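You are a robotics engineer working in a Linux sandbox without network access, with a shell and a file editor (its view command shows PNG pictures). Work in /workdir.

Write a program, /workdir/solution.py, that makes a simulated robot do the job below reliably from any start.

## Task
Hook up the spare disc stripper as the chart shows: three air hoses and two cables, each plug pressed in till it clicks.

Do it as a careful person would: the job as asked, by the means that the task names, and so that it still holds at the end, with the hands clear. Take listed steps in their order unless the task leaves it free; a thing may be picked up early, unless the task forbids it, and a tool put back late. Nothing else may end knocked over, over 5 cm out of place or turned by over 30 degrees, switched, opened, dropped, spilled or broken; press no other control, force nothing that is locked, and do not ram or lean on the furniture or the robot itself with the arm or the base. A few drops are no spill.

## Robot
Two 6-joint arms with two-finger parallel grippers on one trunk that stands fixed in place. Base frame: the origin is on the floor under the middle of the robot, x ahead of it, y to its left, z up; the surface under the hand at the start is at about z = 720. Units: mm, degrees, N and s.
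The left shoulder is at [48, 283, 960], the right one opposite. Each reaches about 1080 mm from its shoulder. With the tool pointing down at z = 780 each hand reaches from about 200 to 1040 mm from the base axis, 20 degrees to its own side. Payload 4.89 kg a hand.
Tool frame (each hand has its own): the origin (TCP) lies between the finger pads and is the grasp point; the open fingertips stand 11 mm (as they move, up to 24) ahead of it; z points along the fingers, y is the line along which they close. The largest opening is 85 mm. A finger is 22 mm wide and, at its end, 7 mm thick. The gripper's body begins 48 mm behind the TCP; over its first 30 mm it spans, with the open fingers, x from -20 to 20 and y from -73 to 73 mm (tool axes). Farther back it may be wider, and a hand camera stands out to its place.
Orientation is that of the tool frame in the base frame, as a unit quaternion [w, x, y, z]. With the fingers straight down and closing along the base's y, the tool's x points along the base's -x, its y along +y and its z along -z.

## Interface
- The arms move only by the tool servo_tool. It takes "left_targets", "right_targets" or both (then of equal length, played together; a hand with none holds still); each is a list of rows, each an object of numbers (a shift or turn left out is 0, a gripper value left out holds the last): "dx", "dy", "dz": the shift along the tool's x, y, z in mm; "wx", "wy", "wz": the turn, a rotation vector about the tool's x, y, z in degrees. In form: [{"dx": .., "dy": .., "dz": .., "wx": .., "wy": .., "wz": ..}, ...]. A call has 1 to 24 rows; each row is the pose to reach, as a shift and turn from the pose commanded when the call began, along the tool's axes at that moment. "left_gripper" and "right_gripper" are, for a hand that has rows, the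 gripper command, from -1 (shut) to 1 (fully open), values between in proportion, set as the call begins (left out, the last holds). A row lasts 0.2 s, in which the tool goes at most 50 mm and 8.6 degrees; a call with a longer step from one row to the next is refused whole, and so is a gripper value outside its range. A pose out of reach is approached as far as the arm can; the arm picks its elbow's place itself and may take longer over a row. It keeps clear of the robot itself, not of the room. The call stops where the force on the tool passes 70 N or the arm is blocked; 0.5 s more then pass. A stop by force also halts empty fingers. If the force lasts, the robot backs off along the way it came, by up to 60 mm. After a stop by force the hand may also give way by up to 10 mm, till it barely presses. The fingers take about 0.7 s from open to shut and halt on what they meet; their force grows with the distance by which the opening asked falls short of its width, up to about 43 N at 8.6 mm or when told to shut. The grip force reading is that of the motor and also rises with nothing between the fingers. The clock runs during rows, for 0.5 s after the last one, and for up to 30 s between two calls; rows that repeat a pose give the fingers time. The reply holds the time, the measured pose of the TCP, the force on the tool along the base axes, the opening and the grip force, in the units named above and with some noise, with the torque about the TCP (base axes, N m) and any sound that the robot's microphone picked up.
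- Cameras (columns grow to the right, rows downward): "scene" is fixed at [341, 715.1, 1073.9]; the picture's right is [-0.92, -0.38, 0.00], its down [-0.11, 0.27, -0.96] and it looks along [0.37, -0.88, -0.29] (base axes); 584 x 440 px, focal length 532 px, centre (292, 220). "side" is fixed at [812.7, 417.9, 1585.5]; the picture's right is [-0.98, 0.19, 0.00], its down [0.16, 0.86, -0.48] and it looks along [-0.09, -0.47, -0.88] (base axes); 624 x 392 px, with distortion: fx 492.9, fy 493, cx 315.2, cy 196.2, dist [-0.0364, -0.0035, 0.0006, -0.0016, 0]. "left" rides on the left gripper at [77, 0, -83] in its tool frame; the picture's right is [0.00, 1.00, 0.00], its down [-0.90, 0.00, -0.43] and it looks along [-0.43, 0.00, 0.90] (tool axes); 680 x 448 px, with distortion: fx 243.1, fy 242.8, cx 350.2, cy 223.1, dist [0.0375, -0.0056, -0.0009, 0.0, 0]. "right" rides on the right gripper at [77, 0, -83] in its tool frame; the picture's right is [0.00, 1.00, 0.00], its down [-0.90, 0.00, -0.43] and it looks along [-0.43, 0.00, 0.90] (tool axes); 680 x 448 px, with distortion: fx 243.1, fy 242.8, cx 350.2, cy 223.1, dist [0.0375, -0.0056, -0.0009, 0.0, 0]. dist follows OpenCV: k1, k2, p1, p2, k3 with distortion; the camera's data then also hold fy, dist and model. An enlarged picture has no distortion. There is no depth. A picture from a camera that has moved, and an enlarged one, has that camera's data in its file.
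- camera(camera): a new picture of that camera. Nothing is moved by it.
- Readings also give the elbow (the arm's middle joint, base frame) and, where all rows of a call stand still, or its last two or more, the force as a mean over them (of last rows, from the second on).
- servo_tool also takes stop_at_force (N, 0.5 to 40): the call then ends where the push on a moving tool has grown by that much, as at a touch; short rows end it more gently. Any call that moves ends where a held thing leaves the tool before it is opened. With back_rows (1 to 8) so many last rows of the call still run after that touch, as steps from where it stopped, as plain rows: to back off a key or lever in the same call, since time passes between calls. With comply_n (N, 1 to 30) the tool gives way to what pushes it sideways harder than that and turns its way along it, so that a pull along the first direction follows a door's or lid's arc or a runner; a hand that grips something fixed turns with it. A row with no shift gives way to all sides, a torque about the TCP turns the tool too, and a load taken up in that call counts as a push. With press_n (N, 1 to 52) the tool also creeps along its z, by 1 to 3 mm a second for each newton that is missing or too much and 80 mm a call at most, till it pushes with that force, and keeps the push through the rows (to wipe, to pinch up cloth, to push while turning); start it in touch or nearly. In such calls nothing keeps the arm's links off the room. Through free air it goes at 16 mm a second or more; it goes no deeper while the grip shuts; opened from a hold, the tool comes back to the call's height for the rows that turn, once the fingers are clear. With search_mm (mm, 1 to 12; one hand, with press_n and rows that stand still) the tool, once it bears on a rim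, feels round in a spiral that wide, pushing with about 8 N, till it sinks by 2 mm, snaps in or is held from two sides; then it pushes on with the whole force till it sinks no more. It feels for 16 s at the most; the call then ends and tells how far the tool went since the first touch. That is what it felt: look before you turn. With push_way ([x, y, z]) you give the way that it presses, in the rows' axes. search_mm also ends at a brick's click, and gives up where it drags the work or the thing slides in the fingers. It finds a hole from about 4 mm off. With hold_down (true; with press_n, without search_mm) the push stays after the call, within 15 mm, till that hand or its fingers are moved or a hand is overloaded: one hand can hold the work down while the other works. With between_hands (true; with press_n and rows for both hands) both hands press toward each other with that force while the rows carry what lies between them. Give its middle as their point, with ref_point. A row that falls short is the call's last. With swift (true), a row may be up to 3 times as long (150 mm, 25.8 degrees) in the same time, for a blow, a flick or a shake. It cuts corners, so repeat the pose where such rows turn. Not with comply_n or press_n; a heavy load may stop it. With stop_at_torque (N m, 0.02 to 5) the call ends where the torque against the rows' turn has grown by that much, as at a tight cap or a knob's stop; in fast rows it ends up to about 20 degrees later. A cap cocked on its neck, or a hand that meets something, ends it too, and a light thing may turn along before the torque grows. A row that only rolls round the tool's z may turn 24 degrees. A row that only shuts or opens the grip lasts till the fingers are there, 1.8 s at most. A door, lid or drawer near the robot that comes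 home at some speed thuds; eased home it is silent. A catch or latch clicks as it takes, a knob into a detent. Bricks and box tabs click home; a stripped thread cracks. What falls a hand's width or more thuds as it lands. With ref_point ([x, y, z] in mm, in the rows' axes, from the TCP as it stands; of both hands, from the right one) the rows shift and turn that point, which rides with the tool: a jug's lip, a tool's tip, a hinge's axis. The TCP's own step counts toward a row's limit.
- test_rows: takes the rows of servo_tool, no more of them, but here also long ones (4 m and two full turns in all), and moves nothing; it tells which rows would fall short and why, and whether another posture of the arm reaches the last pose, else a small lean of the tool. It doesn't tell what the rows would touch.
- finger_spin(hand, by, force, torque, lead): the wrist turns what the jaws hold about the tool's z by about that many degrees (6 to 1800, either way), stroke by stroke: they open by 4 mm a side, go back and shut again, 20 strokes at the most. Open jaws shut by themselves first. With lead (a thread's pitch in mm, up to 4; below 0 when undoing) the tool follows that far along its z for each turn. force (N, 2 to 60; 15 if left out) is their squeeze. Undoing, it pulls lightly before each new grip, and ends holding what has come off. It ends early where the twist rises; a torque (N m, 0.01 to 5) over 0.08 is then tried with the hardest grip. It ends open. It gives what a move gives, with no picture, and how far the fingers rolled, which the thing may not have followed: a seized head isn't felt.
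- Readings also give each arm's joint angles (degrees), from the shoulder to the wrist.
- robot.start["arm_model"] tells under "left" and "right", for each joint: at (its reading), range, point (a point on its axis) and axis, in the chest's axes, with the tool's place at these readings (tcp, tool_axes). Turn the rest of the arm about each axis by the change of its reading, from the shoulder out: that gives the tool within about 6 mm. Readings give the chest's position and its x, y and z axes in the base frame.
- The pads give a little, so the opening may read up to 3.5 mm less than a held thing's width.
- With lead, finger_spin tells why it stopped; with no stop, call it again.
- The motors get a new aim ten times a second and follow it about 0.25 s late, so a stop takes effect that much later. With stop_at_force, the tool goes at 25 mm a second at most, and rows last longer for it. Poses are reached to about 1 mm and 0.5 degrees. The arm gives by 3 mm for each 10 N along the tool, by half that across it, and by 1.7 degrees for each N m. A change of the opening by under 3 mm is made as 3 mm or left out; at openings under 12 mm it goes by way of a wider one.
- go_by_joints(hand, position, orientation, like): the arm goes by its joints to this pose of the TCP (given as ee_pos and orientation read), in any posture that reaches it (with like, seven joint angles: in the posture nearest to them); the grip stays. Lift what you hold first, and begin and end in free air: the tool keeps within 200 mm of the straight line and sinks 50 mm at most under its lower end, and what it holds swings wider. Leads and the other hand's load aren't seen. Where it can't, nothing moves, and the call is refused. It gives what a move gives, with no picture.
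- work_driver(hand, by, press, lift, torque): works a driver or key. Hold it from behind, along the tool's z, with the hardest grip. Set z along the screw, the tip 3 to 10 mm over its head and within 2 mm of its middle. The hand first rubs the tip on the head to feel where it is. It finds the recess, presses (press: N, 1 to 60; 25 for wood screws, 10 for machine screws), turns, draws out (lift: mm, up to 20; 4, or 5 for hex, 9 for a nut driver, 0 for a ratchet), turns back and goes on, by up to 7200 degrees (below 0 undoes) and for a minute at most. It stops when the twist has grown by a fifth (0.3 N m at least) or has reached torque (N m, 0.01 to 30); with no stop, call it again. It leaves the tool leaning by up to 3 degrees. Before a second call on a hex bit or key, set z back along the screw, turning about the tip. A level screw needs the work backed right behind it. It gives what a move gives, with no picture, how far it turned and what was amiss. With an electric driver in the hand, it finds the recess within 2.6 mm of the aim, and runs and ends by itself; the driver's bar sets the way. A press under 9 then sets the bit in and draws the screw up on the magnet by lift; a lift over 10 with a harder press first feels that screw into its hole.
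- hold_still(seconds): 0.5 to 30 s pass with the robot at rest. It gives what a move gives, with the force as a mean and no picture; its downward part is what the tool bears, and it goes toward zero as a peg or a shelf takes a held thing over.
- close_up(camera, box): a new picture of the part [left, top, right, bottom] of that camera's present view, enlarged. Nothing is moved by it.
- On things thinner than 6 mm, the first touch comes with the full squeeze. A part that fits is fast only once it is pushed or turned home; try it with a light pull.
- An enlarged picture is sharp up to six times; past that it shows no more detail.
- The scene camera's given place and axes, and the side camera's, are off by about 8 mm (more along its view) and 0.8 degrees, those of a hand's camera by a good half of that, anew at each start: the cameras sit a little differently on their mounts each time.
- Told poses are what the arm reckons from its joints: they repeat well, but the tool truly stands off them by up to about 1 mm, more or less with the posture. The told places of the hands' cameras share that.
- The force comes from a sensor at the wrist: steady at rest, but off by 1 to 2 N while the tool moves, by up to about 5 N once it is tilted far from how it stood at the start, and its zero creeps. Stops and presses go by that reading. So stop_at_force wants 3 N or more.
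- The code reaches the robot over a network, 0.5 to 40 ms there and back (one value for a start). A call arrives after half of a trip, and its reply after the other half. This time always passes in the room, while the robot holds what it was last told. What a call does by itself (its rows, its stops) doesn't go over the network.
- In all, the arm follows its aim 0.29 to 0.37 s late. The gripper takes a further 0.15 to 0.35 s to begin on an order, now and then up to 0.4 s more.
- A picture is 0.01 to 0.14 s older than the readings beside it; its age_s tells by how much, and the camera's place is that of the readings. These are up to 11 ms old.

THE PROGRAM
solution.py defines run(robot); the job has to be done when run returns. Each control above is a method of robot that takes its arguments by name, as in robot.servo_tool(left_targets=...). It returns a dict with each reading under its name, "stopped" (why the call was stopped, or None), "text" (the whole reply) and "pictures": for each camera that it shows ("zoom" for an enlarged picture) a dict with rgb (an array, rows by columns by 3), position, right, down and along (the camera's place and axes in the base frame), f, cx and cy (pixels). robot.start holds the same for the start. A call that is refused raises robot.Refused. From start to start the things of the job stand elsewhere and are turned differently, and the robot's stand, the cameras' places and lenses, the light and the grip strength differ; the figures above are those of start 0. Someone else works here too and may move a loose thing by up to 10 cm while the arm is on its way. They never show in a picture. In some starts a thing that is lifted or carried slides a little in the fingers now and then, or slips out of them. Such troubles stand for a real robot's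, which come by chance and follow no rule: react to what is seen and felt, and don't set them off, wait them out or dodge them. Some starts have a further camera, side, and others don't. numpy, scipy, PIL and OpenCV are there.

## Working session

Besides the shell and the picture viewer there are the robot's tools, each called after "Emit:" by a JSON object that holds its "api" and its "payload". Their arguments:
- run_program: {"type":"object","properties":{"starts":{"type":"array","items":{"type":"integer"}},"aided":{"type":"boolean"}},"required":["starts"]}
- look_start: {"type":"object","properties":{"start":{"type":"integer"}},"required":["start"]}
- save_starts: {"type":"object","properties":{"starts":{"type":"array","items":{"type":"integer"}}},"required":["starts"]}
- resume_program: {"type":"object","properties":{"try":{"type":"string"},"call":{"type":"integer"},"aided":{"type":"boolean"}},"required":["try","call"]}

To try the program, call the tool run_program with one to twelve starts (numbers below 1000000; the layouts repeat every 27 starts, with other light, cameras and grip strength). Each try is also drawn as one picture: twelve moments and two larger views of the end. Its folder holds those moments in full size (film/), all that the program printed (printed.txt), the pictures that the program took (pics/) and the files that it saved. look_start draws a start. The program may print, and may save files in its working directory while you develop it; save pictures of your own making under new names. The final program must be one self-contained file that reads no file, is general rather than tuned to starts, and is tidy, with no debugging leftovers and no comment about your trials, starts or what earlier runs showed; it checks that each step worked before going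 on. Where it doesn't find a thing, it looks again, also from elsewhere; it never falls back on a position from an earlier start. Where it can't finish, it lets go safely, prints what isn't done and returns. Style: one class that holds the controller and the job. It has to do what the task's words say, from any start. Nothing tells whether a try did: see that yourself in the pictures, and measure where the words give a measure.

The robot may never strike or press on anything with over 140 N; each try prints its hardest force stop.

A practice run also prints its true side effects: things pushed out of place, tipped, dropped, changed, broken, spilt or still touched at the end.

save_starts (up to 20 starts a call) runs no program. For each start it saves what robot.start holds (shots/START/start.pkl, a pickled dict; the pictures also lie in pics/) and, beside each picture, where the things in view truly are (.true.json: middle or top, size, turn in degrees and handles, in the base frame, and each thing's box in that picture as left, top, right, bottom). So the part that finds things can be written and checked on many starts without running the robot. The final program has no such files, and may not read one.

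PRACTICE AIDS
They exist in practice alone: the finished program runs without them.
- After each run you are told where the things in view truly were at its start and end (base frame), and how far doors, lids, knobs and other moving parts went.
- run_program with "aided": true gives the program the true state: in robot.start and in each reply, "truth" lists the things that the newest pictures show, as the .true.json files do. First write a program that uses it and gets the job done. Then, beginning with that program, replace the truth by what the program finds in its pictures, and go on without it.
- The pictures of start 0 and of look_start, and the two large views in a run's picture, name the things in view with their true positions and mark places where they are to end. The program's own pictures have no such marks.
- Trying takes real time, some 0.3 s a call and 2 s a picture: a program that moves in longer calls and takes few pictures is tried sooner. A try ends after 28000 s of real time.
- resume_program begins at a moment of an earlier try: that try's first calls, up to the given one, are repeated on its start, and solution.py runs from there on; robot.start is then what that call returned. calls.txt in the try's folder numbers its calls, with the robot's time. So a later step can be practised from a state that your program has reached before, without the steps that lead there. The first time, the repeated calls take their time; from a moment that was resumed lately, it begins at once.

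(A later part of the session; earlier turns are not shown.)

```bash
cd /workdir && wc -l src/* && cat src/a_head.py && cat src/d_job.py | head -420
```

```text
   85 src/a_head.py
  237 src/b_geom.py
  416 src/c_plug.py
  671 src/d_job.py
   92 src/z_dev.py
 1501 total
"""Hook up the spare disc stripper: three air hoses and two cables, ten plugs in all.

The hand cameras find the plate and are calibrated on its sockets. Each plug is found where it
lies, taken with the hand leaning by 45 degrees, stood upright, measured in the fingers and pressed
into its socket till it clicks. A plug that cannot be taken that way is first laid somewhere better.
Units are mm, degrees and N; places are in the base frame unless they are called local (plate frame).
"""
import functools
import itertools
from types import SimpleNamespace as Record

import cv2
import numpy as np
from scipy import ndimage
from scipy.optimize import least_squares
from scipy.spatial.transform import Rotation

# The chart: each lead with its two sockets.
CHART = {
    "blue": ("AIR", "P"),
    "red": ("A", "SHUT"),
    "green": ("B", "OPEN"),
    "grey": ("COIL", "OUT"),
    "yellow": ("EYE", "IN"),
}
COLOUR_OF = {name: colour for colour, names in CHART.items() for name in names}
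CABLES = ("grey", "yellow")
LEAD_LENGTH = {"blue": 290, "red": 320, "green": 320, "grey": 340, "yellow": 260}

# The plate in its own frame: y runs along the row of sockets, x to the back, z up from the bench.
SOCKETS = {
    "AIR": (-22, 200, 28), "P": (0, 124, 34), "A": (0, 82, 34), "B": (0, 40, 34),
    "COIL": (0, -4, 34), "SHUT": (0, -82, 36), "OPEN": (0, -128, 36),
    "OUT": (0, -202, 32), "IN": (0, -248, 32), "EYE": (0, -315, 61),
}
TOWARD_MATE = {a: np.sign(SOCKETS[b][1] - SOCKETS[a][1]) for pair in CHART.values() for a, b in (pair, pair[::-1])}
# Solid parts as (x from, x to, y from, y to, top).
PLATE = (-83, 67, -361, 262, 4)
BLOCKS = [
    (-52, 42, 179, 221, 28), (-3, 33, 182, 218, 41), (-39, 21, -29, 147, 34),
    (-38, 21, -151, -59, 36), (21, 58, -142, -68, 34), (57, 62, -144, -66, 44),
    (-38, 20, -271, -179, 32), (-38, 20, -336, -293, 61),
]
PAINTED_BLOCKS = {"blue": BLOCKS[4:5], "yellow": BLOCKS[6:7]}
FITTINGS = [
    (-65, 52, 188, 213, 11), (-50, 33, 48, 72, 11), (-50, -38, -117, -93, 11),
    (-50, 33, -238, -213, 11), (-50, 33, -330, -305, 11),
    (-77, -65, 243, 255, 10), (49, 61, 243, 255, 10),
    (-77, -65, -355, -343, 10), (49, 61, -355, -343, 10),
]

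CHART_HALF_WIDTH = 210
CHART_SLOPE = np.array([0.574, 0.0, 0.819])

# A plug's radius along its axis, from the lead's end to the collar; its pin runs on to PIN_TIP.
PLUG_PROFILE = [(-27, 2.9), (-22.01, 3.9), (-22, 5.0), (-19, 7.8), (1, 7.8), (1.01, 7.5), (9, 7.5)]
PIN_TIP, PIN_LENGTH, BODY_MIDDLE, BODY_RADIUS = 22.0, 13.0, -9.0, 7.9
SEATED_HEIGHT = PIN_TIP - PIN_LENGTH
GRIP_STATION, PAD_TIP, PAD_HALF_WIDTH = -11.5, 24.0, 11.0

# Ways to take a plug or its lead, as (cost, lean, depth, camera side), and the rolls about its axis.
PLUGGING_STYLES = [(abs(lean - 45) / 2 + 8 * (6.5 - depth), lean, depth, 1)
                   for lean in (45, 53, 37) for depth in (6.5, 5.5, 4.5)]
SHIFTING_STYLES = [(abs(lean - 90) / 6 + 5 * (6.5 - depth), lean, depth, side)
                   for lean in range(45, 136, 15) for depth in (6.5, 4.5, 2.5) for side in (1, -1)]
TUGGING_STYLES = [(abs(lean - 90) / 4 + 12 - depth, lean, depth, side)
                  for lean in (90, 65, 115) for depth in (12, 0.8) for side in (1, -1)]
ROLLS = (0, -5, 5, -12, 12, -25, 25, -45, 45, -70, 70, -100, 100, -135, 135)

FRONT_LOOKOUT, BACK_LOOKOUT, FURTHER_LOOKOUTS = (-50, 170), (160, 170), [(60, 120), (70, 350), (-130, 250)]
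INSPECTION_LOOKOUTS = [(-70, 150, 140, 0, -45), (-50, 210, 190, -20, -25), (-70, 130, 120, 0, -50)]
HOVER = 32  # how far over its seat a plug is lined up
HOME_GAP = 1.5  # a plug that stands farther out than this has not clicked
SWEEPS = [(-22, 28), (16, -45)]  # strokes of the pin across a socket, along the plate's x
UPWARD_GIVE, SIDEWAYS_GIVE = 0.48, 0.3  # mm for each N on the leaning hand

HANDS = ("left", "right")
SIDE = {"left": 1, "right": -1}
ARM_BASE = np.array([60.0, 420.0, 960.0])
BENCH_Z = 720.0
UP = np.array([0.0, 0.0, 1.0])
FINGERS_DOWN = np.diag([-1.0, 1.0, -1.0])
STAND_STILL = [{"dz": 0}] * 3


# ---------------------------------------------------------------- the robot and its job

def cheapest(grasps):
    return min(grasps, key=lambda grasp: grasp.cost, default=None)


class Hookup:
    """The controller of the two arms and the job that they do."""

    def __init__(self, robot):
        self.robot = robot
        self.reply = robot.start
        self.start_poses = {hand: self.pose(hand) for hand in HANDS}
        self.mounts = {hand: np.zeros(6) for hand in HANDS}
        self.white = {}
        self.plate = self.chart = None
        self.views = []
        self.seated = set()
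        self.tried = []
        self.popped = False

    # ------------------------------------------------------------ moving

    def pose(self, hand):
        w, x, y, z = self.reply[hand + "_orientation"]
        return np.array(self.reply[hand + "_ee_pos"], float), Rotation.from_quat([x, y, z, w]).as_matrix()

    def opening(self, hand):
        return self.reply[hand + "_opening"]

    def holds_plug(self, hand):
        return abs(self.opening(hand) - 2 * BODY_RADIUS) < 2.5

    def force(self, hand):
        return np.array(self.reply.get(hand + "_mean force") or self.reply[hand + "_wrist_force"], float)

    def heard(self, sound):
        return sound in self.reply["text"].partition("heard:")[2]

    def servo(self, **arguments):
        """One call of the arms; false if it was refused, stopped or fell short."""
        try:
            self.reply = self.robot.servo_tool(**arguments)
        except self.robot.Refused:
            return False
        self.popped |= self.heard("pop")
        return not self.reply["stopped"] and "out of reach" not in self.reply["text"]

    def follow(self, paths, **options):
        """Lead each hand through its list of poses; false if something stopped it."""
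        count = max(map(len, paths.values()))
        for first in range(0, count, 24):
            rows = {}
            for hand, path in paths.items():
                position, axes = self.pose(hand)
                poses = [path[min(i, len(path) - 1)] for i in range(first, min(count, first + 24))]
                steps = [np.r_[(p - position) @ axes, turn_vector(axes.T @ a)].tolist() for p, a in poses]
                rows[hand + "_targets"] = [dict(zip(("dx", "dy", "dz", "wx", "wy", "wz"), s)) for s in steps]
            if not self.servo(**rows, **options):
                return False
        return True

    def move(self, hand, *goals, step=45.0, **options):
        return self.follow({hand: route(hand, [self.pose(hand), *goals], step)}, **options)

    def move_both(self, *goals):
        """Move both hands, wide open, through goals that each give a pose for both."""
        paths = {hand: route(hand, [self.pose(hand)] + [goal[hand] for goal in goals + goals[-1:]]) for hand in HANDS}
        return self.follow(paths, left_gripper=1, right_gripper=1)

    def grip(self, hand, opening):
        self.servo(**{hand + "_targets": STAND_STILL, hand + "_gripper": opening / 42.5 - 1})

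    def park(self, hand):
        goal = np.array([480.0, SIDE[hand] * 540, 1020]), tool_axes()
        if np.linalg.norm(goal[0] - self.pose(hand)[0]) > 20:
            self.move(hand, goal)

    def let_go(self, hand, way):
        """Open the fingers, draw them clear along the given way and bring the hand up on its own side."""
        self.grip(hand, 27)
        clear = shifted(self.pose(hand), 45 * way)
        self.move(hand, clear, step=15)
        self.move(hand, overhead(clear), self.lookouts(0)[hand])

    # ------------------------------------------------------------ looking

    def lookouts(self, x, y=170, z=230, yaw=0, lean=0):
        """Mirrored poses of both hands over the plate, y counted from the middle of its sockets."""
        return {hand: (plate_to_base(self.plate, [x, SIDE[hand] * y - 50, z]),
                       tool_axes(self.plate[3] + SIDE[hand] * yaw, (0, lean, 0))) for hand in HANDS}

    def picture(self, hand):
        return self.robot.camera(camera=hand)["pictures"][hand]

    def view(self, hand, picture):
        view = add_colours(make_view(picture, self.mounts[hand]), self.white[hand])
        view.open = open_field(view, self.pose(hand), self.opening(hand) - 2)
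        return view

    def close_up(self, hand, point, radius):
        """An enlarged view of what lies within the radius of a point, or None if it is out of sight."""
        wide = make_view(self.robot.start["pictures"][hand], self.mounts[hand])
        position, axes = self.pose(hand)
        start_position, start_axes = self.start_poses[hand]
        at_start = start_position + start_axes @ ((point - position) @ axes)
        size = np.array(wide.rgb.shape[1::-1])
        pixel = project(wide, at_start)
        if np.any(abs(pixel - size / 2) > size / 2 - 10):
            return None
        reach = radius * wide.focal[0] / ((at_start - wide.origin) @ wide.axes[:, 2])
        half = size * np.clip(reach / size[1], 1 / 12, 1 / 2)
        middle = np.clip(pixel, half, size - half)
        box = np.rint(np.r_[middle - half, middle + half]).astype(int).tolist()
        return self.view(hand, self.robot.close_up(camera=hand, box=box)["pictures"]["zoom"])

    def socket(self, name):
        return plate_to_base(self.plate, SOCKETS[name])

    def calibrate(self):
        """Find the plate, and from its sockets how the cameras sit on the hands; false if that fails."""
        for x, y, z in ((677, 170, 950), (620, 260, 1000), (760, 200, 1000)):
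            self.move_both({hand: (np.array([x, SIDE[hand] * y, z], float), tool_axes()) for hand in HANDS})
            pictures = {hand: self.picture(hand) for hand in HANDS}
            for hand in HANDS:
                if self.plate is None:
                    self.plate = find_plate(make_view(pictures[hand], self.mounts[hand]))
            if self.plate is not None:
                break
        else:
            return False
        first_pictures, sightings, error = pictures, [], np.inf
        for place in (None, (40, 170, 140, 0, 15), (0, 200, 160, -75), (0, 210, 160, 75), (-10, 170, 150, 0, -45)):
            if place:
                self.move_both(self.lookouts(*place))
                pictures = {hand: self.picture(hand) for hand in HANDS}
            for hand, picture in pictures.items():
                found = find_sockets(make_view(picture, self.mounts[hand]), {n: self.socket(n) for n in SOCKETS}, 19)
                if found:
                    sightings.append((hand, picture, found))
                    self.plate, self.mounts, error = adjust(self.plate, self.mounts, sightings)
        for hand, picture in first_pictures.items():
            self.white[hand] = white_of(make_view(picture, self.mounts[hand]), self.plate)
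        return error < 1.5

    def survey(self, x, y):
        """Take a wide picture with each hand from a lookout."""
        self.move_both(self.lookouts(x, y))
        return [self.view(hand, self.picture(hand)) for hand in HANDS]

    def guess_plugs(self, views, colour):
        """Where loose plugs of a colour may lie, the likeliest first and no place twice."""
        anchors = self.seated.intersection(CHART[colour])

        def allowed(points):
            free = self.clearance(points) > 2
            for name in anchors:
                free &= np.linalg.norm(points - self.socket(name), axis=-1) < LEAD_LENGTH[colour] + 40
            return free

        guesses, lookalikes = [], PAINTED_BLOCKS.get(colour, []) + [seated_box(name) for name in anchors]
        for guess in plug_guesses(views, colour, self.plate, allowed, lookalikes):
            known = [other.centre for other in guesses]
            if guess.likeness > 0.35 and self.is_loose(guess) and not near(guess.centre, known, 20):
                guesses.append(guess)
        return guesses

    def is_loose(self, plug):
        places = [self.socket(name) + height * UP for name in self.seated for height in (10, 20, 30)]
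        return self.clearance(plug.centre) > 1 and not near(plug.centre, places, 13)

    def find_plugs(self, colour, count):
        """Up to so many loose plugs of a colour, each confirmed in enlarged pictures."""
        plugs, self.views = [], []
        lookouts = [BACK_LOOKOUT, FRONT_LOOKOUT][::-1 if colour == "blue" else 1] + FURTHER_LOOKOUTS
        for number, lookout in enumerate(lookouts):
            views = self.survey(*lookout)
            self.views += views
            for guess in self.guess_plugs(views, colour)[:count + 3]:
                known = [plug.centre for plug in plugs]
                if len(plugs) < count and not near(guess.centre, known, 14):
                    plug = self.confirm(guess)
                    if plug and self.is_loose(plug) and not near(plug.centre, known, 14):
                        plugs.append(plug)
            if len(plugs) == count or (plugs and number):
                break
        return plugs

    def confirm(self, guess):
        """The plug that enlarged pictures from both hands show at a guess, or None."""
        views = [view for view in (self.close_up(hand, guess.centre, 42) for hand in HANDS) if view]
        fits = [fit for fit in (measure_plug(view, guess) for view in views) if fit]
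        if not fits:
            return None
        best = max(fits, key=lambda fit: fit.support)
        fits += [measure_plug(view, best) for view in views if view.origin is not best.eye]
        seconds = [fit for fit in fits if fit and fit.eye is not best.eye
                   and angle_between(fit.axis, best.axis) < 20 and np.linalg.norm(fit.centre - best.centre) < 20]
        if seconds and best.support > 0.55:
            return fuse([best, max(seconds, key=lambda fit: fit.support)])
        return fuse([best]) if best.support > 0.68 else None

    def look_again(self, hand, plug):
        """A plug as the nearby hand now sees it, or None."""
        view = self.close_up(hand, plug.centre, 42)
        fit = view and measure_plug(view, plug)
        if not fit or angle_between(fit.axis, plug.axis) > 40:
            return None
        unmoved = np.linalg.norm(np.cross(fit.centre - plug.centre, unit(fit.centre - fit.eye))) < 2
        return fuse([fit] + plug.fits if unmoved else [fit])

    def look_in_hand(self, grasp):
        """Measure how the plug now sits between the fingers; returns it as seen there, or None."""
        position, axes = self.pose(grasp.hand)
        view = self.holds_plug(grasp.hand) and self.close_up(
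            grasp.hand, position + axes @ (grasp.held.centre - 3 * grasp.held.axis), 31)
        held = view and measure_held(view, (position, axes), grasp.plug.colour, grasp.held)
        grasp.held = held or grasp.held
        return held or None

    # ------------------------------------------------------------ room to move

    def clearance(self, points):
        """The distance of points from the bench, the stripper, its seated plugs and the chart."""
        plugs = [seated_box(name) for name in self.seated]
        gaps = box_distance(base_to_plate(self.plate, points), [PLATE] + BLOCKS + FITTINGS + plugs)
        if self.chart is not None:
            local = base_to_plate(self.chart, points)
            before = local @ np.cross(CHART_SLOPE, [0, 1, 0])
            gaps = np.minimum(gaps, np.maximum(before, abs(local[..., 1]) - CHART_HALF_WIDTH - 8) - 4)
        return np.minimum(gaps, points[..., 2] - BENCH_Z)

    def solid(self, points):
        """Where no lead can be; well in front of the plate one may hang down over the bench's edge."""
        return (self.clearance(points) < 0) & (base_to_plate(self.plate, points)[..., 0] > PLATE[0] - 80)

    def has_room(self, hand, poses, opening):
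        """Whether the arm reaches these poses with the hand clear of everything solid."""
        arms = [posture(hand, *pose) for pose in poses]
        if not all(arm.reaches for arm in arms):
            return False
        corners = np.concatenate([arm.corners for arm in arms])
        if (SIDE[hand] * np.r_[corners, [p for p, _ in poses]][:, 1]).min() < -300:
            return False
        return self.clearance(corners).min() > 60 and all(
            self.clearance(position + hand_points(opening) @ axes.T).min() > 1.1 for position, axes in poses)

    def clutter(self, points):
        """For points near the bench: 0 where a wide picture shows it or the plate bare, up to 1 where none does."""
        on_plate = box_distance(base_to_plate(self.plate, points) * [1, 1, 0], [PLATE])
        bare = 0
        for view in self.views:
            pixels = project(view, points)
            match = (sample(view.maps["grey"], pixels) * (on_plate < 3)
                     + sample(view.maps["bench"], pixels) * (on_plate > -3))
            bare = np.maximum(bare, np.minimum(match, 1) * sample(view.open, pixels))
        return 1 - bare

    # ------------------------------------------------------------ planning

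    def anchor(self, colour):
        """The socket that already holds one end of a lead, or None."""
        return next((self.socket(name) for name in CHART[colour] if name in self.seated), None)

    def grasps(self, plug, styles, radius=BODY_RADIUS, openings=(22,)):
        """The ways to take a plug, or a thinner piece of lead, in these styles that have room; the best first."""
        steepness, anchor = abs(plug.axis[2]), self.anchor(plug.colour)
        outward = -heading(self.plate[3]) if anchor is None else unit(plug.centre - anchor)
        _, top, across = plug_frame(plug.axis, UP if steepness < 0.9 else outward).T
        grasps = []
        for opening in openings:
            spots = [plug.centre + (GRIP_STATION + s) * plug.axis + side * t * across - radius / 2 * top
                     for s in (-6, 0, 6) for t in np.linspace(radius + 4, opening / 2 + 8, 4) for side in (-1, 1)]
            crowding = 150 * self.clutter(np.array(spots)).mean() + (openings[0] - opening)
            for (cost, lean, depth, camera_side), roll in itertools.product(styles, ROLLS):
                held, to_wrist = hold(lean, depth, camera_side), heading(roll)[:2] @ [top, across]
                pose = tool_pose(held, plug.centre, plug.axis, to_wrist)
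                cost += crowding + abs(roll) * (1 - 0.85 * steepness)
                grasps += [Record(plug=plug, hand=hand, held=held, to_wrist=to_wrist, pose=pose, opening=opening,
                                  cost=cost - SIDE[hand] * plug.centre[1] / 100, socket=None, overhang=0, aim=plug)
                           for hand in HANDS if pose[1][2, 2] < -0.35]
        for grasp in sorted(grasps, key=lambda grasp: grasp.cost):
            arm = posture(grasp.hand, *grasp.pose)
            if arm.reaches and abs(arm.roll) < 163:
                way_in = [shifted(grasp.pose, gap * grasp.to_wrist) for gap in (0, 10, 25, 45)]
                if self.has_room(grasp.hand, way_in + [overhead(way_in[-1])], grasp.opening):
                    yield grasp

    def seating_pose(self, grasp):
        """The tool pose with the held plug home in its socket, or None."""
        for yaw in (0, -15, 15, -30, 30):
            pose = tool_pose(grasp.held, self.socket(grasp.socket) + SEATED_HEIGHT * UP, -UP,
                             -heading(self.plate[3] + SIDE[grasp.hand] * yaw))
            if self.has_room(grasp.hand, [shifted(pose, gap * UP) for gap in (4, 70)], 27):
                return pose
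        return None

    def trouble(self, plug, name, other):
        """How badly the other, loose plug of a lead would be placed once this one is in the named socket."""
        offset = (other.centre - self.socket(name)) * [1, 1, 0]
        distance, span = np.linalg.norm(offset), LEAD_LENGTH[plug.colour] - 60
        local = base_to_plate(self.plate, self.socket(name) + offset * span / distance) * [1, 1, 0]
        overtaken = (plug.centre - other.centre)[1] * offset[1] > 0
        coiled = local[0] > 0 and offset[1] * TOWARD_MATE[name] < 0.3 * distance
        return ((0.05 if local[0] > 0 else 0.2) * max(distance - span, 0) + 0.2 * max(span - distance, 0)
                + max(45 - box_distance(local, BLOCKS), 0) + 0.4 * max(-130 - local[0], 0)
                + 10 * overtaken + 40 * coiled)

    def would_coil(self, grasp):
        """Whether a lead's second plug comes from the far side of its first, which twists the lead into a coil."""
        plug = grasp.plug
        return (self.anchor(plug.colour) is not None and plug.centre[0] > self.plate[0]
                and plug.axis[1] * TOWARD_MATE[grasp.socket] > 0)

    def setbacks(self, plug):
        return sum(np.linalg.norm(plug.centre - place) < 15 for place in self.tried)

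    def plan_plugging(self, plugs, names):
        """The best grasp from which a plug goes straight into one of the sockets, or None."""
        plans = []
        for plug, name in itertools.product(plugs, names):
            if self.setbacks(plug) < 2:
                for grasp in itertools.islice(self.grasps(plug, PLUGGING_STYLES), 12):
                    grasp.socket = name
                    if self.seating_pose(grasp):
                        grasp.cost += 40 * self.setbacks(plug) + ((plug.centre - self.socket(name))[1] / 70) ** 2
                        grasp.cost += sum(self.trouble(plug, name, other) for other in plugs if other is not plug)
                        plans.append(grasp)
                        break
        return cheapest(plans)

    def resting_pose(self, grasp):
        """The tool pose that lays a plug down near the grasp's aim, clear and easy to take; or None."""
        hand, plug, roll = grasp.hand, grasp.aim, posture(grasp.hand, *grasp.pose).roll
        places = level_grid([40, -50, BODY_RADIUS], 180, 480, 12).reshape(-1, 3)
        places = plate_to_base(self.plate, places[box_distance(places * [1, 1, 0], [PLATE]) > 25])
        moves, anchor = np.linalg.norm(places - plug.centre, axis=1), self.anchor(plug.colour)
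        good = (moves > 30) & (moves < 420)
        if anchor is not None:
            good &= abs(np.linalg.norm(places - anchor, axis=1) - LEAD_LENGTH[plug.colour] + 90) < 35
        places, moves = places[good], moves[good]
        mate_side = sum(TOWARD_MATE[name] for name in self.seated.intersection(CHART[plug.colour]))
        patch = level_grid([-8, 0, -5], 30, 28, 4)[::3].reshape(-1, 3)
        costs, angles = [], np.arange(-120, 121, 15.0)
        for angle in angles:
            axis = heading(angle)
            trail = (places - 120 * axis) - (plug.centre - 120 * plug.axis)
            if anchor is None:
                strain = 0.5 * np.linalg.norm(trail, axis=1) + 1.5 * np.maximum(-trail @ plug.axis, 0)
                strain += angle_between(axis, plug.axis)
            else:
                strain = 200 * np.linalg.norm(unit(places - anchor) - axis, axis=1) + 400 * (angle * mate_side <= 0)
            crowding = self.clutter(places[:, None] + patch @ turn([0, 0, angle]).T).mean(1)
            costs.append(1500 * crowding + 0.4 * moves + strain)
        for index in np.argsort(costs, axis=None)[:3000]:
            axis, centre = heading(angles[index // len(places)]), places[index % len(places)]
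            position, axes = tool_pose(grasp.held, centre - grasp.overhang * axis + 0.5 * UP, axis, UP)
            position[2] = max(position[2], BENCH_Z + 1 - (hand_points(27) @ axes[2]).min())
            if (abs(posture(hand, position, axes).roll - roll) < 180
                    and self.has_room(hand, [(position + gap * UP, axes) for gap in (1, 60)], 27)):
                takes = [tool_pose(hold(45, 6.5), centre + [20, 0, 0], turn([0, 0, a]) @ axis, UP) for a in (-18, 18)]
                if any(self.has_room(taker, takes, 28) for taker in HANDS):
                    return position, axes
        return None

    def plan_shifting(self, plugs):
        """The best grasp with which to lay a plug somewhere better, or None."""
        plans = []
        for plug in plugs:
            if self.setbacks(plug) < 4:
                for grasp in itertools.islice(self.grasps(plug, SHIFTING_STYLES), 0, 12, 4):
                    rest = self.resting_pose(grasp)
                    if rest:
                        grasp.cost += 40 * self.setbacks(plug) + np.linalg.norm(rest[0] - grasp.pose[0]) / 10
                        plans.append(grasp)
                        break
        return cheapest(plans)

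    def plan_drawing(self, plugs):
        """Where only one plug of a loose lead lies on the bench: the grasp that draws the other out by it."""
        places = [base_to_plate(self.plate, plug.centre) * [1, 1, 0] for plug in plugs]
        free = [(plug, place) for plug, place in zip(plugs, places) if box_distance(place, [PLATE]) > 0]
        if len(free) != 1:
            return None
        plug, (x, y, _) = free[0]
        way = np.sign(plug.centre[1] - trace_lead(self.views, plug, 160, self.solid)[0][-1, 1])
        goal = plate_to_base(self.plate, [200 if x > 0 else -130, y + 230 * way, BODY_RADIUS])
        plans = []
        for grasp in itertools.islice(self.grasps(plug, SHIFTING_STYLES), 12):
            grasp.aim = Record(colour=plug.colour, centre=goal, axis=heading(80 * way))
            if rest := self.resting_pose(grasp):
                grasp.cost += np.linalg.norm(rest[0] - goal) / 5
                plans.append(grasp)
        return cheapest(plans)

    def plan_tugging(self, colour, plugs):
        """The best grasp of a lead, for when its plug cannot be taken or is not seen; or None."""
        if len(self.views) < 6:
            self.views += self.survey(*FURTHER_LOOKOUTS[0])
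        traces = [trace_lead(self.views, plug, 140, self.solid) for plug in plugs]
        if not plugs and self.anchor(colour) is not None:
            root = Record(colour=colour, centre=self.anchor(colour) + SEATED_HEIGHT * UP, axis=-UP)
            points, plainness = trace_lead(self.views, root, LEAD_LENGTH[colour], self.solid)
            traces = [(points[:10:-1], plainness[:10:-1])]
        plans = []
        for points, plainness in traces:
            plainness[points[:, 2] < BENCH_Z - 3] = 0
            points[:, 2] = np.maximum(points[:, 2], BENCH_Z + 2)
            for i in range(2, len(points) - 1, 2):
                axis, doubt = unit(points[i - 1] - points[i + 1]), 1 - plainness[i - 1:i + 2].min()
                piece = Record(colour=colour, centre=points[i] - GRIP_STATION * axis, axis=axis)
                grasp = doubt < 0.8 and next(self.grasps(piece, TUGGING_STYLES, 2, (28, 17)), None)
                if grasp:
                    grasp.overhang = 8 * i + 15
                    grasp.aim = Record(colour=colour, centre=piece.centre + grasp.overhang * axis, axis=axis)
                    grasp.cost += 0.3 * grasp.overhang + 80 * doubt + 40 * self.setbacks(piece)
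                    plans.append(grasp)
        return cheapest(plans)

    # ------------------------------------------------------------ handling plugs
```

```bash
cd /workdir && sed -n 420,680p src/d_job.py && cat src/z_dev.py && cat surveys.py && cat resume.cfg && cat build.sh
```

```text
    # ------------------------------------------------------------ handling plugs

    def approach(self, grasp):
        """Clear the other arm away and bring the hand, opened just enough, close over its grasp."""
        self.park(HANDS[grasp.hand == "left"])
        above = shifted(grasp.pose, 45 * grasp.to_wrist)
        return self.move(grasp.hand, overhead(above), above, **{grasp.hand + "_gripper": grasp.opening / 42.5 - 1})

    def pick(self, grasp):
        """Take a plug, following it by eye until the fingers stand round it; false if it is not in them."""
        hand, roll = grasp.hand, posture(grasp.hand, *grasp.pose).roll
        plug = self.approach(grasp) and self.look_again(hand, grasp.plug)
        if not plug:
            return False
        for _ in range(3):
            grasp.pose = tool_pose(grasp.held, plug.centre, plug.axis, grasp.to_wrist)
            way_in = [shifted(grasp.pose, gap * grasp.to_wrist) for gap in (18, 2.5)]
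            if abs(posture(hand, *grasp.pose).roll - roll) > 90 or not self.has_room(hand, way_in, grasp.opening):
                return False
            if (self.pose(hand)[0] - grasp.pose[0]) @ grasp.to_wrist > 25:
                self.move(hand, way_in[0], step=15)
            self.move(hand, grasp.pose, step=4, stop_at_force=6)
            before, plug = plug, self.look_again(hand, plug)
            if not plug or abs((plug.centre - before.centre) @ before.axis) < 2.5:
                break
        if (self.pose(hand)[0] - grasp.pose[0]) @ grasp.to_wrist > BODY_RADIUS:
            self.tried.append(grasp.plug.centre)
            return False
        self.grip(hand, 0)
        return self.opening(hand) > 10 and self.move(hand, shifted(self.pose(hand), 45 * grasp.to_wrist), step=12)

    def slackened(self, grasp, pose):
        """A pose drawn in toward the lead's seated plug, so far that the lead does not pull on it."""
        anchor = self.anchor(grasp.plug.colour)
        if anchor is None:
            return pose
        offset = pose[0] + pose[1] @ grasp.held.centre - (anchor + 40 * UP)
        reach = np.sqrt(max((LEAD_LENGTH[grasp.plug.colour] - grasp.overhang) ** 2 - offset[2] ** 2, 0))
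        return shifted(pose, min(reach - np.hypot(*offset[:2]), 0) * unit(offset * [1, 1, 0]))

    def lay_down(self, grasp):
        """Lay a held plug, or one that hangs on its held lead, on a clear spot or back where it was; let go."""
        hand, start = grasp.hand, self.pose(grasp.hand)
        if self.opening(hand) > 1.2:
            rest = self.resting_pose(grasp) or grasp.pose
            touchdown = shifted(rest, 0.4 * grasp.overhang * rest[1] @ grasp.held.axis)
            line = base_to_plate(self.plate, np.linspace(start[0], rest[0], 30)) * [1, 1, 0]
            height = BENCH_Z + min((130 if box_distance(line, BLOCKS).min() < 25 else 65) + 0.9 * grasp.overhang, 175)
            raised = [self.slackened(grasp, (np.r_[(0.85 * a[0] + 0.15 * b[0])[:2], max(height, a[0][2])], a[1]))
                      for a, b in ((start, rest), (touchdown, start))]
            if self.move(hand, *raised, shifted(rest, 12 * UP), step=18):
                self.move(hand, rest, step=4, stop_at_force=5)
        self.let_go(hand, UP)

    def tug(self, grasp):
        """Take a lead near its loose plug and lay that end somewhere better."""
        hand = grasp.hand
        self.tried.append(grasp.plug.centre)
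        if not self.approach(grasp):
            return self.let_go(hand, UP)
        self.move(hand, shifted(grasp.pose, -6 * grasp.to_wrist), step=4, stop_at_force=9)
        self.grip(hand, 0)
        self.move(hand, shifted(self.pose(hand), 30 * UP), step=12)
        self.lay_down(grasp)

    def handle(self, grasp):
        """Pick a plug up and plug it in, or else lay it down; one that came with another lead is put back."""
        hand = grasp.hand
        self.tried.append(grasp.plug.centre)
        if not self.pick(grasp):
            return self.let_go(hand, grasp.to_wrist)
        held = self.look_in_hand(grasp)
        if self.opening(hand) > 2 * BODY_RADIUS + 0.4 or (held and not held.alone):
            self.tried.append(grasp.plug.centre)
            self.move(hand, grasp.pose, step=5, stop_at_force=5)
            return self.let_go(hand, grasp.to_wrist)
        home = grasp.socket and held and len(pad_contact(held)) > 20 and self.seating_pose(grasp)
        if home and self.carry(hand, home):
            return self.plug_in(grasp)
        return self.lay_down(grasp)

    def carry(self, hand, home):
        """Stand a plug up over its socket; from behind, cross the plate only there, clear of other leads' arches."""
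        start, back, ready = self.pose(hand), heading(self.plate[3]), shifted(home, HOVER * UP)
        before = shifted(ready, 10 * UP - 40 * back)
        behind = np.clip((start[0] - before[0]) @ back, 0, 180)
        high = shifted(before, max(BENCH_Z + (150 if behind else 115) - before[0][2], 0) * UP)
        turning = route(hand, [start, high])
        abreast = (high[0] + behind * back, turning[len(turning) // 2][1]) if behind else high
        raised = shifted(start, (abreast[0] - start[0]) * [0.3, 0.3, 1])
        return self.move(hand, raised, abreast, high, before, ready, step=22)

    # ------------------------------------------------------------ at the socket

    def plug_in(self, grasp):
        """Press a plug into the socket under it and let go; with no click, sweep the socket and try again."""
        hand = grasp.hand
        for stroke in [None] + SWEEPS:
            home = self.line_up(grasp)
            if not home:
                break
            if stroke:
                self.sweep(grasp, home, stroke)
            if self.insert(hand, home) or (stroke == SWEEPS[-1] and (self.pose(hand)[0] - home[0])[2] < 1):
                self.seated.add(grasp.socket)
                return self.let_go(hand, -home[1][:, 2])
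            self.move(hand, shifted(self.pose(hand), 18 * UP), shifted(home, HOVER * UP), step=4)
        if self.holds_plug(hand):
            self.lay_down(grasp)
        else:
            self.let_go(hand, -self.pose(hand)[1][:, 2])
            self.inspect([grasp.socket])

    def line_up(self, grasp):
        """Stand a held plug upright over its socket; returns the tool pose that seats it, or None."""
        for _ in range(4):
            self.look_in_hand(grasp)
            home = self.holds_plug(grasp.hand) and self.seating_pose(grasp)
            if not home:
                break
            if angle_between(self.pose(grasp.hand)[1] @ grasp.held.axis, -UP) < 10:
                return home
            self.move(grasp.hand, shifted(home, HOVER * UP), step=6)
        return None

    def sweep(self, grasp, home, stroke):
        """Draw the pin low across its socket, which pushes off a lead that lies there."""
        back, socket = heading(self.plate[3]), self.socket(grasp.socket)
        free = [x for x in np.linspace(*stroke, 26) if self.clearance(socket + (x + 9) * back + 2 * UP) > 0]
        start, end = (shifted(home, x * back + (PIN_LENGTH + 1.5) * UP) for x in (free[0], free[-1]))
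        self.move(grasp.hand, shifted(start, 17 * UP), step=10)
        self.move(grasp.hand, start, end, step=4, stop_at_force=7)
        self.move(grasp.hand, shifted(self.pose(grasp.hand), 20 * UP), shifted(home, HOVER * UP), step=10)

    def has_entered(self, hand, home):
        return self.pose(hand)[0][2] < home[0][2] + PIN_LENGTH - 2.3

    def push(self, hand, depth, unloaded):
        """Go down by a depth, and give way to the side as far as the force asks."""
        sideways = np.clip(SIDEWAYS_GIVE * (self.force(hand) - unloaded), -1.5, 1.5) * [1, 1, 0]
        goal = shifted(self.pose(hand), sideways - depth * UP)
        self.move(hand, goal, goal, step=3)

    def feel_for_hole(self, hand, home):
        """Let the pin find its hole, then take back most of the hand's stray, which has only tilted the plug."""
        down = (-UP @ self.pose(hand)[1]).tolist()
        self.servo(**{hand + "_targets": STAND_STILL}, press_n=9, search_mm=4, push_way=down)
        stray = (self.pose(hand)[0] - home[0]) * [1, 1, 0]
        goal = shifted(self.pose(hand), np.clip(stray, -1.2, 1.2) - stray)
        self.move(hand, goal, goal, step=3)

    def insert(self, hand, home):
        """Set the pin into its socket, press harder step by step and ease off; true if it clicked."""
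        over = shifted(home, (PIN_LENGTH + 4) * UP)
        self.move(hand, over, over, step=8)
        unloaded = self.force(hand)
        self.push(hand, 10, unloaded)
        if not self.has_entered(hand, home):
            self.feel_for_hole(hand, home)
        for force in (8, 17, 23, 28):
            short = self.pose(hand)[0][2] - home[0][2]
            if self.heard("snap") or not self.has_entered(hand, home) or short < -3:
                break
            missing = force - (self.force(hand) - unloaded)[2]
            self.push(hand, max(short - 3, 0) * (force < 10) + max(UPWARD_GIVE * missing, 1), unloaded)
        clicked = self.heard("snap")
        self.push(hand, -UPWARD_GIVE * (self.force(hand) - unloaded)[2], unloaded)
        return clicked or self.heard("snap")

    def reseat(self, name, gap):
        """Take a plug that stands this far out of its socket, draw it and plug it in anew."""
        self.seated.discard(name)
        plug = Record(colour=COLOUR_OF[name], centre=self.socket(name) + (SEATED_HEIGHT + gap) * UP, axis=-UP)
        for hand in sorted(HANDS, key=lambda hand: -SIDE[hand] * plug.centre[1]):
            grasp = Record(plug=plug, hand=hand, held=hold(45, 8), opening=27, socket=name, overhang=0, aim=plug)
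            if home := self.seating_pose(grasp):
                grasp.pose, grasp.to_wrist = shifted(home, gap * UP), -home[1][:, 2]
                if self.approach(grasp) and self.move(hand, grasp.pose, step=5, stop_at_force=10):
                    self.grip(hand, 0)
                    if 13 < self.opening(hand) < 17.5:
                        self.move(hand, shifted(home, HOVER * UP), step=4)
                        return self.plug_in(grasp)
                self.let_go(hand, grasp.to_wrist)
        self.seated.add(name)

    # ------------------------------------------------------------ the job

    def connect(self, colour):
        """Plug in both ends of one lead."""
        for attempt in range(14):
            if self.popped:
                for name, gap in self.inspect(sorted(self.seated)).items():
                    self.reseat(name, gap)
            names = [name for name in CHART[colour] if name not in self.seated]
            if not names:
                return
            plugs = self.find_plugs(colour, len(names))
            grasp = self.plan_plugging(plugs, names)
            if attempt < 2 and len(names) == 2:
                grasp = self.plan_drawing(plugs) or grasp
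            if not grasp or (attempt < 5 and self.would_coil(grasp)):
                grasp = self.plan_shifting(plugs) or grasp
            if grasp:
                self.handle(grasp)
            elif grasp := self.plan_tugging(colour, plugs):
                self.tug(grasp)
            else:
                return

    def inspect(self, names):
        """See from the front which of these sockets hold a plug; returns the gaps of those that are not home."""
        self.popped &= not self.seated.issubset(names)
        readings = {}
        for place in INSPECTION_LOOKOUTS:
            doubtful = [name for name in names if not readings.get(name) or np.median(readings[name]) > HOME_GAP]
            if not doubtful:
                break
            if self.move_both(self.lookouts(-90), self.lookouts(*place)):
                for name in doubtful:
                    view = self.close_up(HANDS[SOCKETS[name][1] < -50], self.socket(name) + 20 * UP, 32)
                    gap = view and measure_standing(view, COLOUR_OF[name], self.socket(name))
                    readings.setdefault(name, []).extend([] if gap is None else [gap])
            self.move_both(self.lookouts(-90))
        gaps = {name: np.median(seen) for name, seen in readings.items() if seen}
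        self.seated = self.seated.difference(readings).union(gaps)
        return {name: gap for name, gap in gaps.items() if gap > HOME_GAP}

    def run(self):
        if not self.calibrate():
            print("Not done: the stripper's sockets were not found, so nothing is plugged in.")
            return
        for lookout in [BACK_LOOKOUT] + FURTHER_LOOKOUTS[:2]:
            if self.chart is None:
                self.chart = find_chart(self.survey(*lookout), self.plate)
        gaps = {}
        for _ in range(5):
            for name, gap in gaps.items():
                self.reseat(name, gap)
            for colour in CHART:
                self.connect(colour)
            gaps = self.inspect(sorted(self.seated))
            missing = [name for name in SOCKETS if name in gaps or name not in self.seated]
            if not missing:
                break
            self.tried.clear()
        for hand in HANDS:
            self.park(hand)
        print("Not done: no plug is seen home in " + ", ".join(missing) if missing else "All ten plugs are home.")


def run(robot):
    Hookup(robot).run()


# ======================================================== development wrapper
import pickle, time, traceback
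np.set_printoptions(suppress=True, precision=1, linewidth=220)
_L = None; _J = None; _PICS = []; _T = {}
def log(*a):
    print(f"[{_J.reply['t']:.0f} c{_J.robot.n}]", *a, file=_L, flush=True)
def _pl(p):
    if not p: return str(p)
    return f"{p.centre} h{np.degrees(np.arctan2(p.axis[1], p.axis[0])):.0f} e{np.degrees(np.arcsin(p.axis[2])):.0f}" + ''.join(f" {k[0]}{getattr(p, k):.2f}" for k in ('support', 'likeness') if hasattr(p, k))
def _hd(h):
    return str(h) if not h else f"{h.centre} lean {np.degrees(np.arctan2(h.axis[0], h.axis[2])):.1f}{'' if getattr(h, 'alone', 1) else ' CAUGHT'}"
def _truth(col):
    return [(t['centre'], t['yaw'], t.get('tilt')) for t in _T.get('last', []) if t['name'].startswith(col) and t['name'].endswith('plug')]
class _Robot:
    def __init__(self, r): self.r = r; self.start = r.start; self.Refused = r.Refused; self.n = 0
    def __getattr__(self, k):
        def f(**a):
            out = getattr(self.r, k)(**a); self.n += 1
            print(self.n, k, {q: (len(v), np.round(list(v[-1].values()), 1).tolist()) if 'targets' in q else v for q, v in a.items()}, '\n', out['text'], file=_T['texts'], flush=True)
            if out.get('truth'): _T['last'] = out['truth']
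            if k == 'servo_tool' and (out['stopped'] or 'heard' in out['text'] or 'press_n' in a or 'out of reach' in out['text']):
                h = 'left' if 'left_targets' in a else 'right'
                log('    servo', h, {q: a[q] for q in ('stop_at_force', 'press_n') if q in a}, out[h + '_ee_pos'], out[h + '_wrist_force'], 'open', out[h + '_opening'], str(out['stopped'])[:90], [l for l in out['text'].split('\n') if 'heard' in l or 'search' in l or 'out of reach' in l])
            if k == 'servo_tool' and _FILM and max(np.linalg.norm(list(v[-1].values())) for q, v in a.items() if 'targets' in q) > 25 and _J.chart is not None:
                _snap()
            return out
        return f
_FILM = False
def _snap():
    S = _J.robot.start['pictures']; cam = 'side' if 'side' in S else 'scene'
    px = project(make_view(S[cam], np.zeros(6)), plate_to_base(_J.plate, [[x, y, z] for x in (-170, 230) for y in (-380, 330) for z in (0, 130)]))
    h, w = S[cam]['rgb'].shape[:2]; box = np.r_[np.maximum(px.min(0), 0), np.minimum(px.max(0), [w, h])].astype(int).tolist()
    n = _J.robot.n; im = _J.robot.close_up(camera=cam, box=box)['pictures']['zoom']['rgb']; cv2.imwrite(f'f{n:03d}.png', im[..., ::-1])
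def _wrap(owner, name, show):
    old = owner[name] if isinstance(owner, dict) else getattr(owner, name, None)
    if old is None: return
    def f(*a, **k):
        t = time.process_time(); out = old(*a, **k); s = show(out, *a)
        if s is not None: log(name, s, f"({time.process_time() - t:.1f}s)")
        return out
    if isinstance(owner, dict): owner[name] = f
    else: setattr(owner, name, f)
def _gr(g, *a):
    return str(g) if not g else f"{g.hand} {_pl(g.plug)} -> {g.socket} held {_hd(g.held)} wrist {g.to_wrist.round(2).tolist()} open {g.opening} cost {g.cost:.0f}"
def _view(v, s, hand, p):
    q = {k: x for k, x in p.items() if k != 'rgb'}
    cv2.imwrite(f'v{s.robot.n:03d}.png', p['rgb'][..., ::-1])
    q.update(hand=hand, tool=s.pose(hand), opening=s.opening(hand), n=s.robot.n, truth=_T.get('last'), seated=set(s.seated)); _PICS.append(q)
def _state(s):
    pickle.dump({k: v for k, v in vars(s).items() if k not in ('robot', 'reply', 'views')}, open(f'state_{s.robot.n}.pkl', 'wb'))
_wrap(Hookup, 'view', _view)
_wrap(Hookup, 'calibrate', lambda o, s: f"{o} {s.plate} {s.mounts}")
_wrap(globals(), 'find_chart', lambda o, *a: str(o))
_wrap(globals(), 'measure_plug', lambda o, v, g: '      ' + _pl(o))
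_wrap(Hookup, 'confirm', lambda o, s, g: f"  {_pl(g)} => {_pl(o)}")
_wrap(Hookup, 'find_plugs', lambda o, s, c, n: f"{c} {n} {[_pl(p) for p in o]} TRUE {_truth(c)}")
_wrap(Hookup, 'plan_drawing', lambda g, *a: g and _gr(g) + f' aim {g.aim.centre}')
_wrap(Hookup, 'plan_plugging', _gr); _wrap(Hookup, 'plan_shifting', _gr); _wrap(Hookup, 'plan_tugging', _gr)
_wrap(Hookup, 'pick', lambda o, s, g: f"{o} open {s.opening(g.hand)}")
_wrap(Hookup, 'look_in_hand', lambda o, s, g: f"{o and _hd(g.held)} open {s.opening(g.hand)} " + (f"base {s.pose(g.hand)[0] + s.pose(g.hand)[1] @ g.held.centre} tilt {angle_between(s.pose(g.hand)[1] @ g.held.axis, -UP):.1f}" if o else '') + f" TRUE {_truth(g.plug.colour)}")
_wrap(Hookup, 'insert', lambda o, s, h, home, *a: f"{o} off {s.pose(h)[0] - home[0]}")
_wrap(Hookup, 'sweep', lambda o, s, g, home, k: f"{k}")
_wrap(Hookup, 'reseat', lambda o, s, *a: (_state(s), f"{a}")[1])
_wrap(globals(), 'measure_standing', lambda o, v, c, k: f'{c} {k} {o and round(o, 1)}')
_wrap(Hookup, 'tug', lambda o, s, g: (_state(s), 'done')[1])
_wrap(Hookup, 'carry', lambda o, *a: None if o else 'FAILED')
_wrap(Hookup, 'lay_down', lambda o, s, g: 'done')
_wrap(Hookup, 'resting_pose', lambda o, *a: f"      {o and o[0]}")
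_wrap(Hookup, 'inspect', lambda o, s, *a: f"{o} {sorted(s.seated)}")
_wrap(Hookup, 'handle', lambda o, s, g: (_state(s), f"seated {len(s.seated)} real {time.time() - _T['t0']:.0f}")[1])
def run(robot):
    global _L, _J
    _L = open('log.txt', 'w'); _T['t0'] = time.time()
    _J = Hookup(_Robot(robot)); _T['texts'] = open('texts.txt', 'w')
    exec(open('/workdir/dev.cfg').read(), globals())
    if robot.start['t'] > 1:
        cfg = eval(open('/workdir/resume.cfg').read())
        if isinstance(cfg, list):
            _t = lambda c: float(open('/workdir/runs/' + c['state'].split('/')[0] + '/calls.txt').read().split('\n')[c['call'] - 1].split()[1])
            cfg = min(cfg, key=lambda c: abs(_t(c) - robot.start['t']))
        st = pickle.load(open('/workdir/runs/' + cfg['state'], 'rb')); vars(_J).update(st); _J.robot.n = cfg['call']
        _J.robot.start = pickle.load(open(f"/workdir/shots/{cfg['start']}/start.pkl", 'rb')) if 'start' in cfg else robot.start
        Hookup.calibrate = lambda s: True
        if cfg.get('code'): Hookup.run = lambda s: exec(cfg['code'], globals(), dict(self=s))
    try:
        _J.run()
    except Exception:
        log(traceback.format_exc()); print('CRASH', traceback.format_exc()[-300:])
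    pickle.dump(dict(pics=_PICS, **{k: v for k, v in vars(_J).items() if k not in ('robot', 'reply', 'views')}), open('data.pkl', 'wb'))
    log('END', sorted(set(SOCKETS) - _J.seated), 'real', round(time.time() - _T['t0']))
from lib import *
import glob,pickle,data
def plugs_of(T):
    return [dict(col=t['name'].split()[0],c=np.array(t['centre'])) for t in T or [] if t['name'].endswith('plug')]
def mk(d,p,rgb,op):
    v=add_colours(make_view(dict(p,rgb=rgb),d['mounts'][p['hand']]),d['white'][p['hand']]); v.open=open_field(v,p['tool'],op-2); return v
def job(d,seated=()):
    J=Hookup(Record(start=pickle.load(open("shots/0/start.pkl","rb")))); J.plate=d['plate']; J.chart=d.get('chart'); J.seated=set(seated); J.mounts=d['mounts']; return J
def old():
    for d in data.load():
        d['white']={h:white_of(make_view([p for p in d['pics'] if p['hand']==h][0],d['mounts'][h]),d['plate']) for h in HANDS}
        V=[mk(d,p,p['rgb'],85) for p in d['pics'] if p['tag'] in('front','back')]
        d['chart']=find_chart(V[2:],d['plate'])
        yield d['name'],job(d),V,d['truth']
def load(run):
    d=pickle.load(open(f'runs/{run}/data.pkl','rb')); d['by']={p['n']:p for p in d['pics']}
    d['view']=lambda n: mk(d,d['by'][n],cv2.imread(f'runs/{run}/v{n:03d}.png')[...,::-1].copy(),d['by'][n]['opening'])
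    return d
def new(pat):
    for f in sorted(glob.glob(f'runs/{pat}/data.pkl')):
        run=f.split('/')[1]; d=load(run)
        for n,p in d['by'].items():
            if 'dist' in p and p['hand']=='left' and n+1 in d['by']:
                T=plugs_of(p['truth']); T+=[t for t in plugs_of(d['by'][n+1]['truth']) if not near(t['c'],[u['c'] for u in T],5)]
                yield f'{run}/{n}',job(d,p['seated']),[d['view'](n),d['view'](n+1)],T
[dict(state='017_start23/state_45.pkl', call=45, start=23, code="self.connect('blue')"),
dict(state='017_start23/state_84.pkl', call=84, start=23, code="self.connect('blue')"),
dict(state='017_start22/state_45.pkl', call=45, start=22, code="self.connect('blue')"),
dict(state='017_start21/state_360.pkl', call=360, start=21),
dict(state='017_start21/state_411.pkl', call=411, start=21),
dict(state='017_start18/state_155.pkl', call=155, start=18, code="self.connect('green')"),
]
cd /workdir
cat src/a_head.py src/b_geom.py src/c_plug.py src/d_job.py > lib.py
if [ "$1" = final ]; then cp lib.py solution.py; else cat lib.py src/z_dev.py > solution.py; fi
python3 -c "import solution"
python3 chk.py
```

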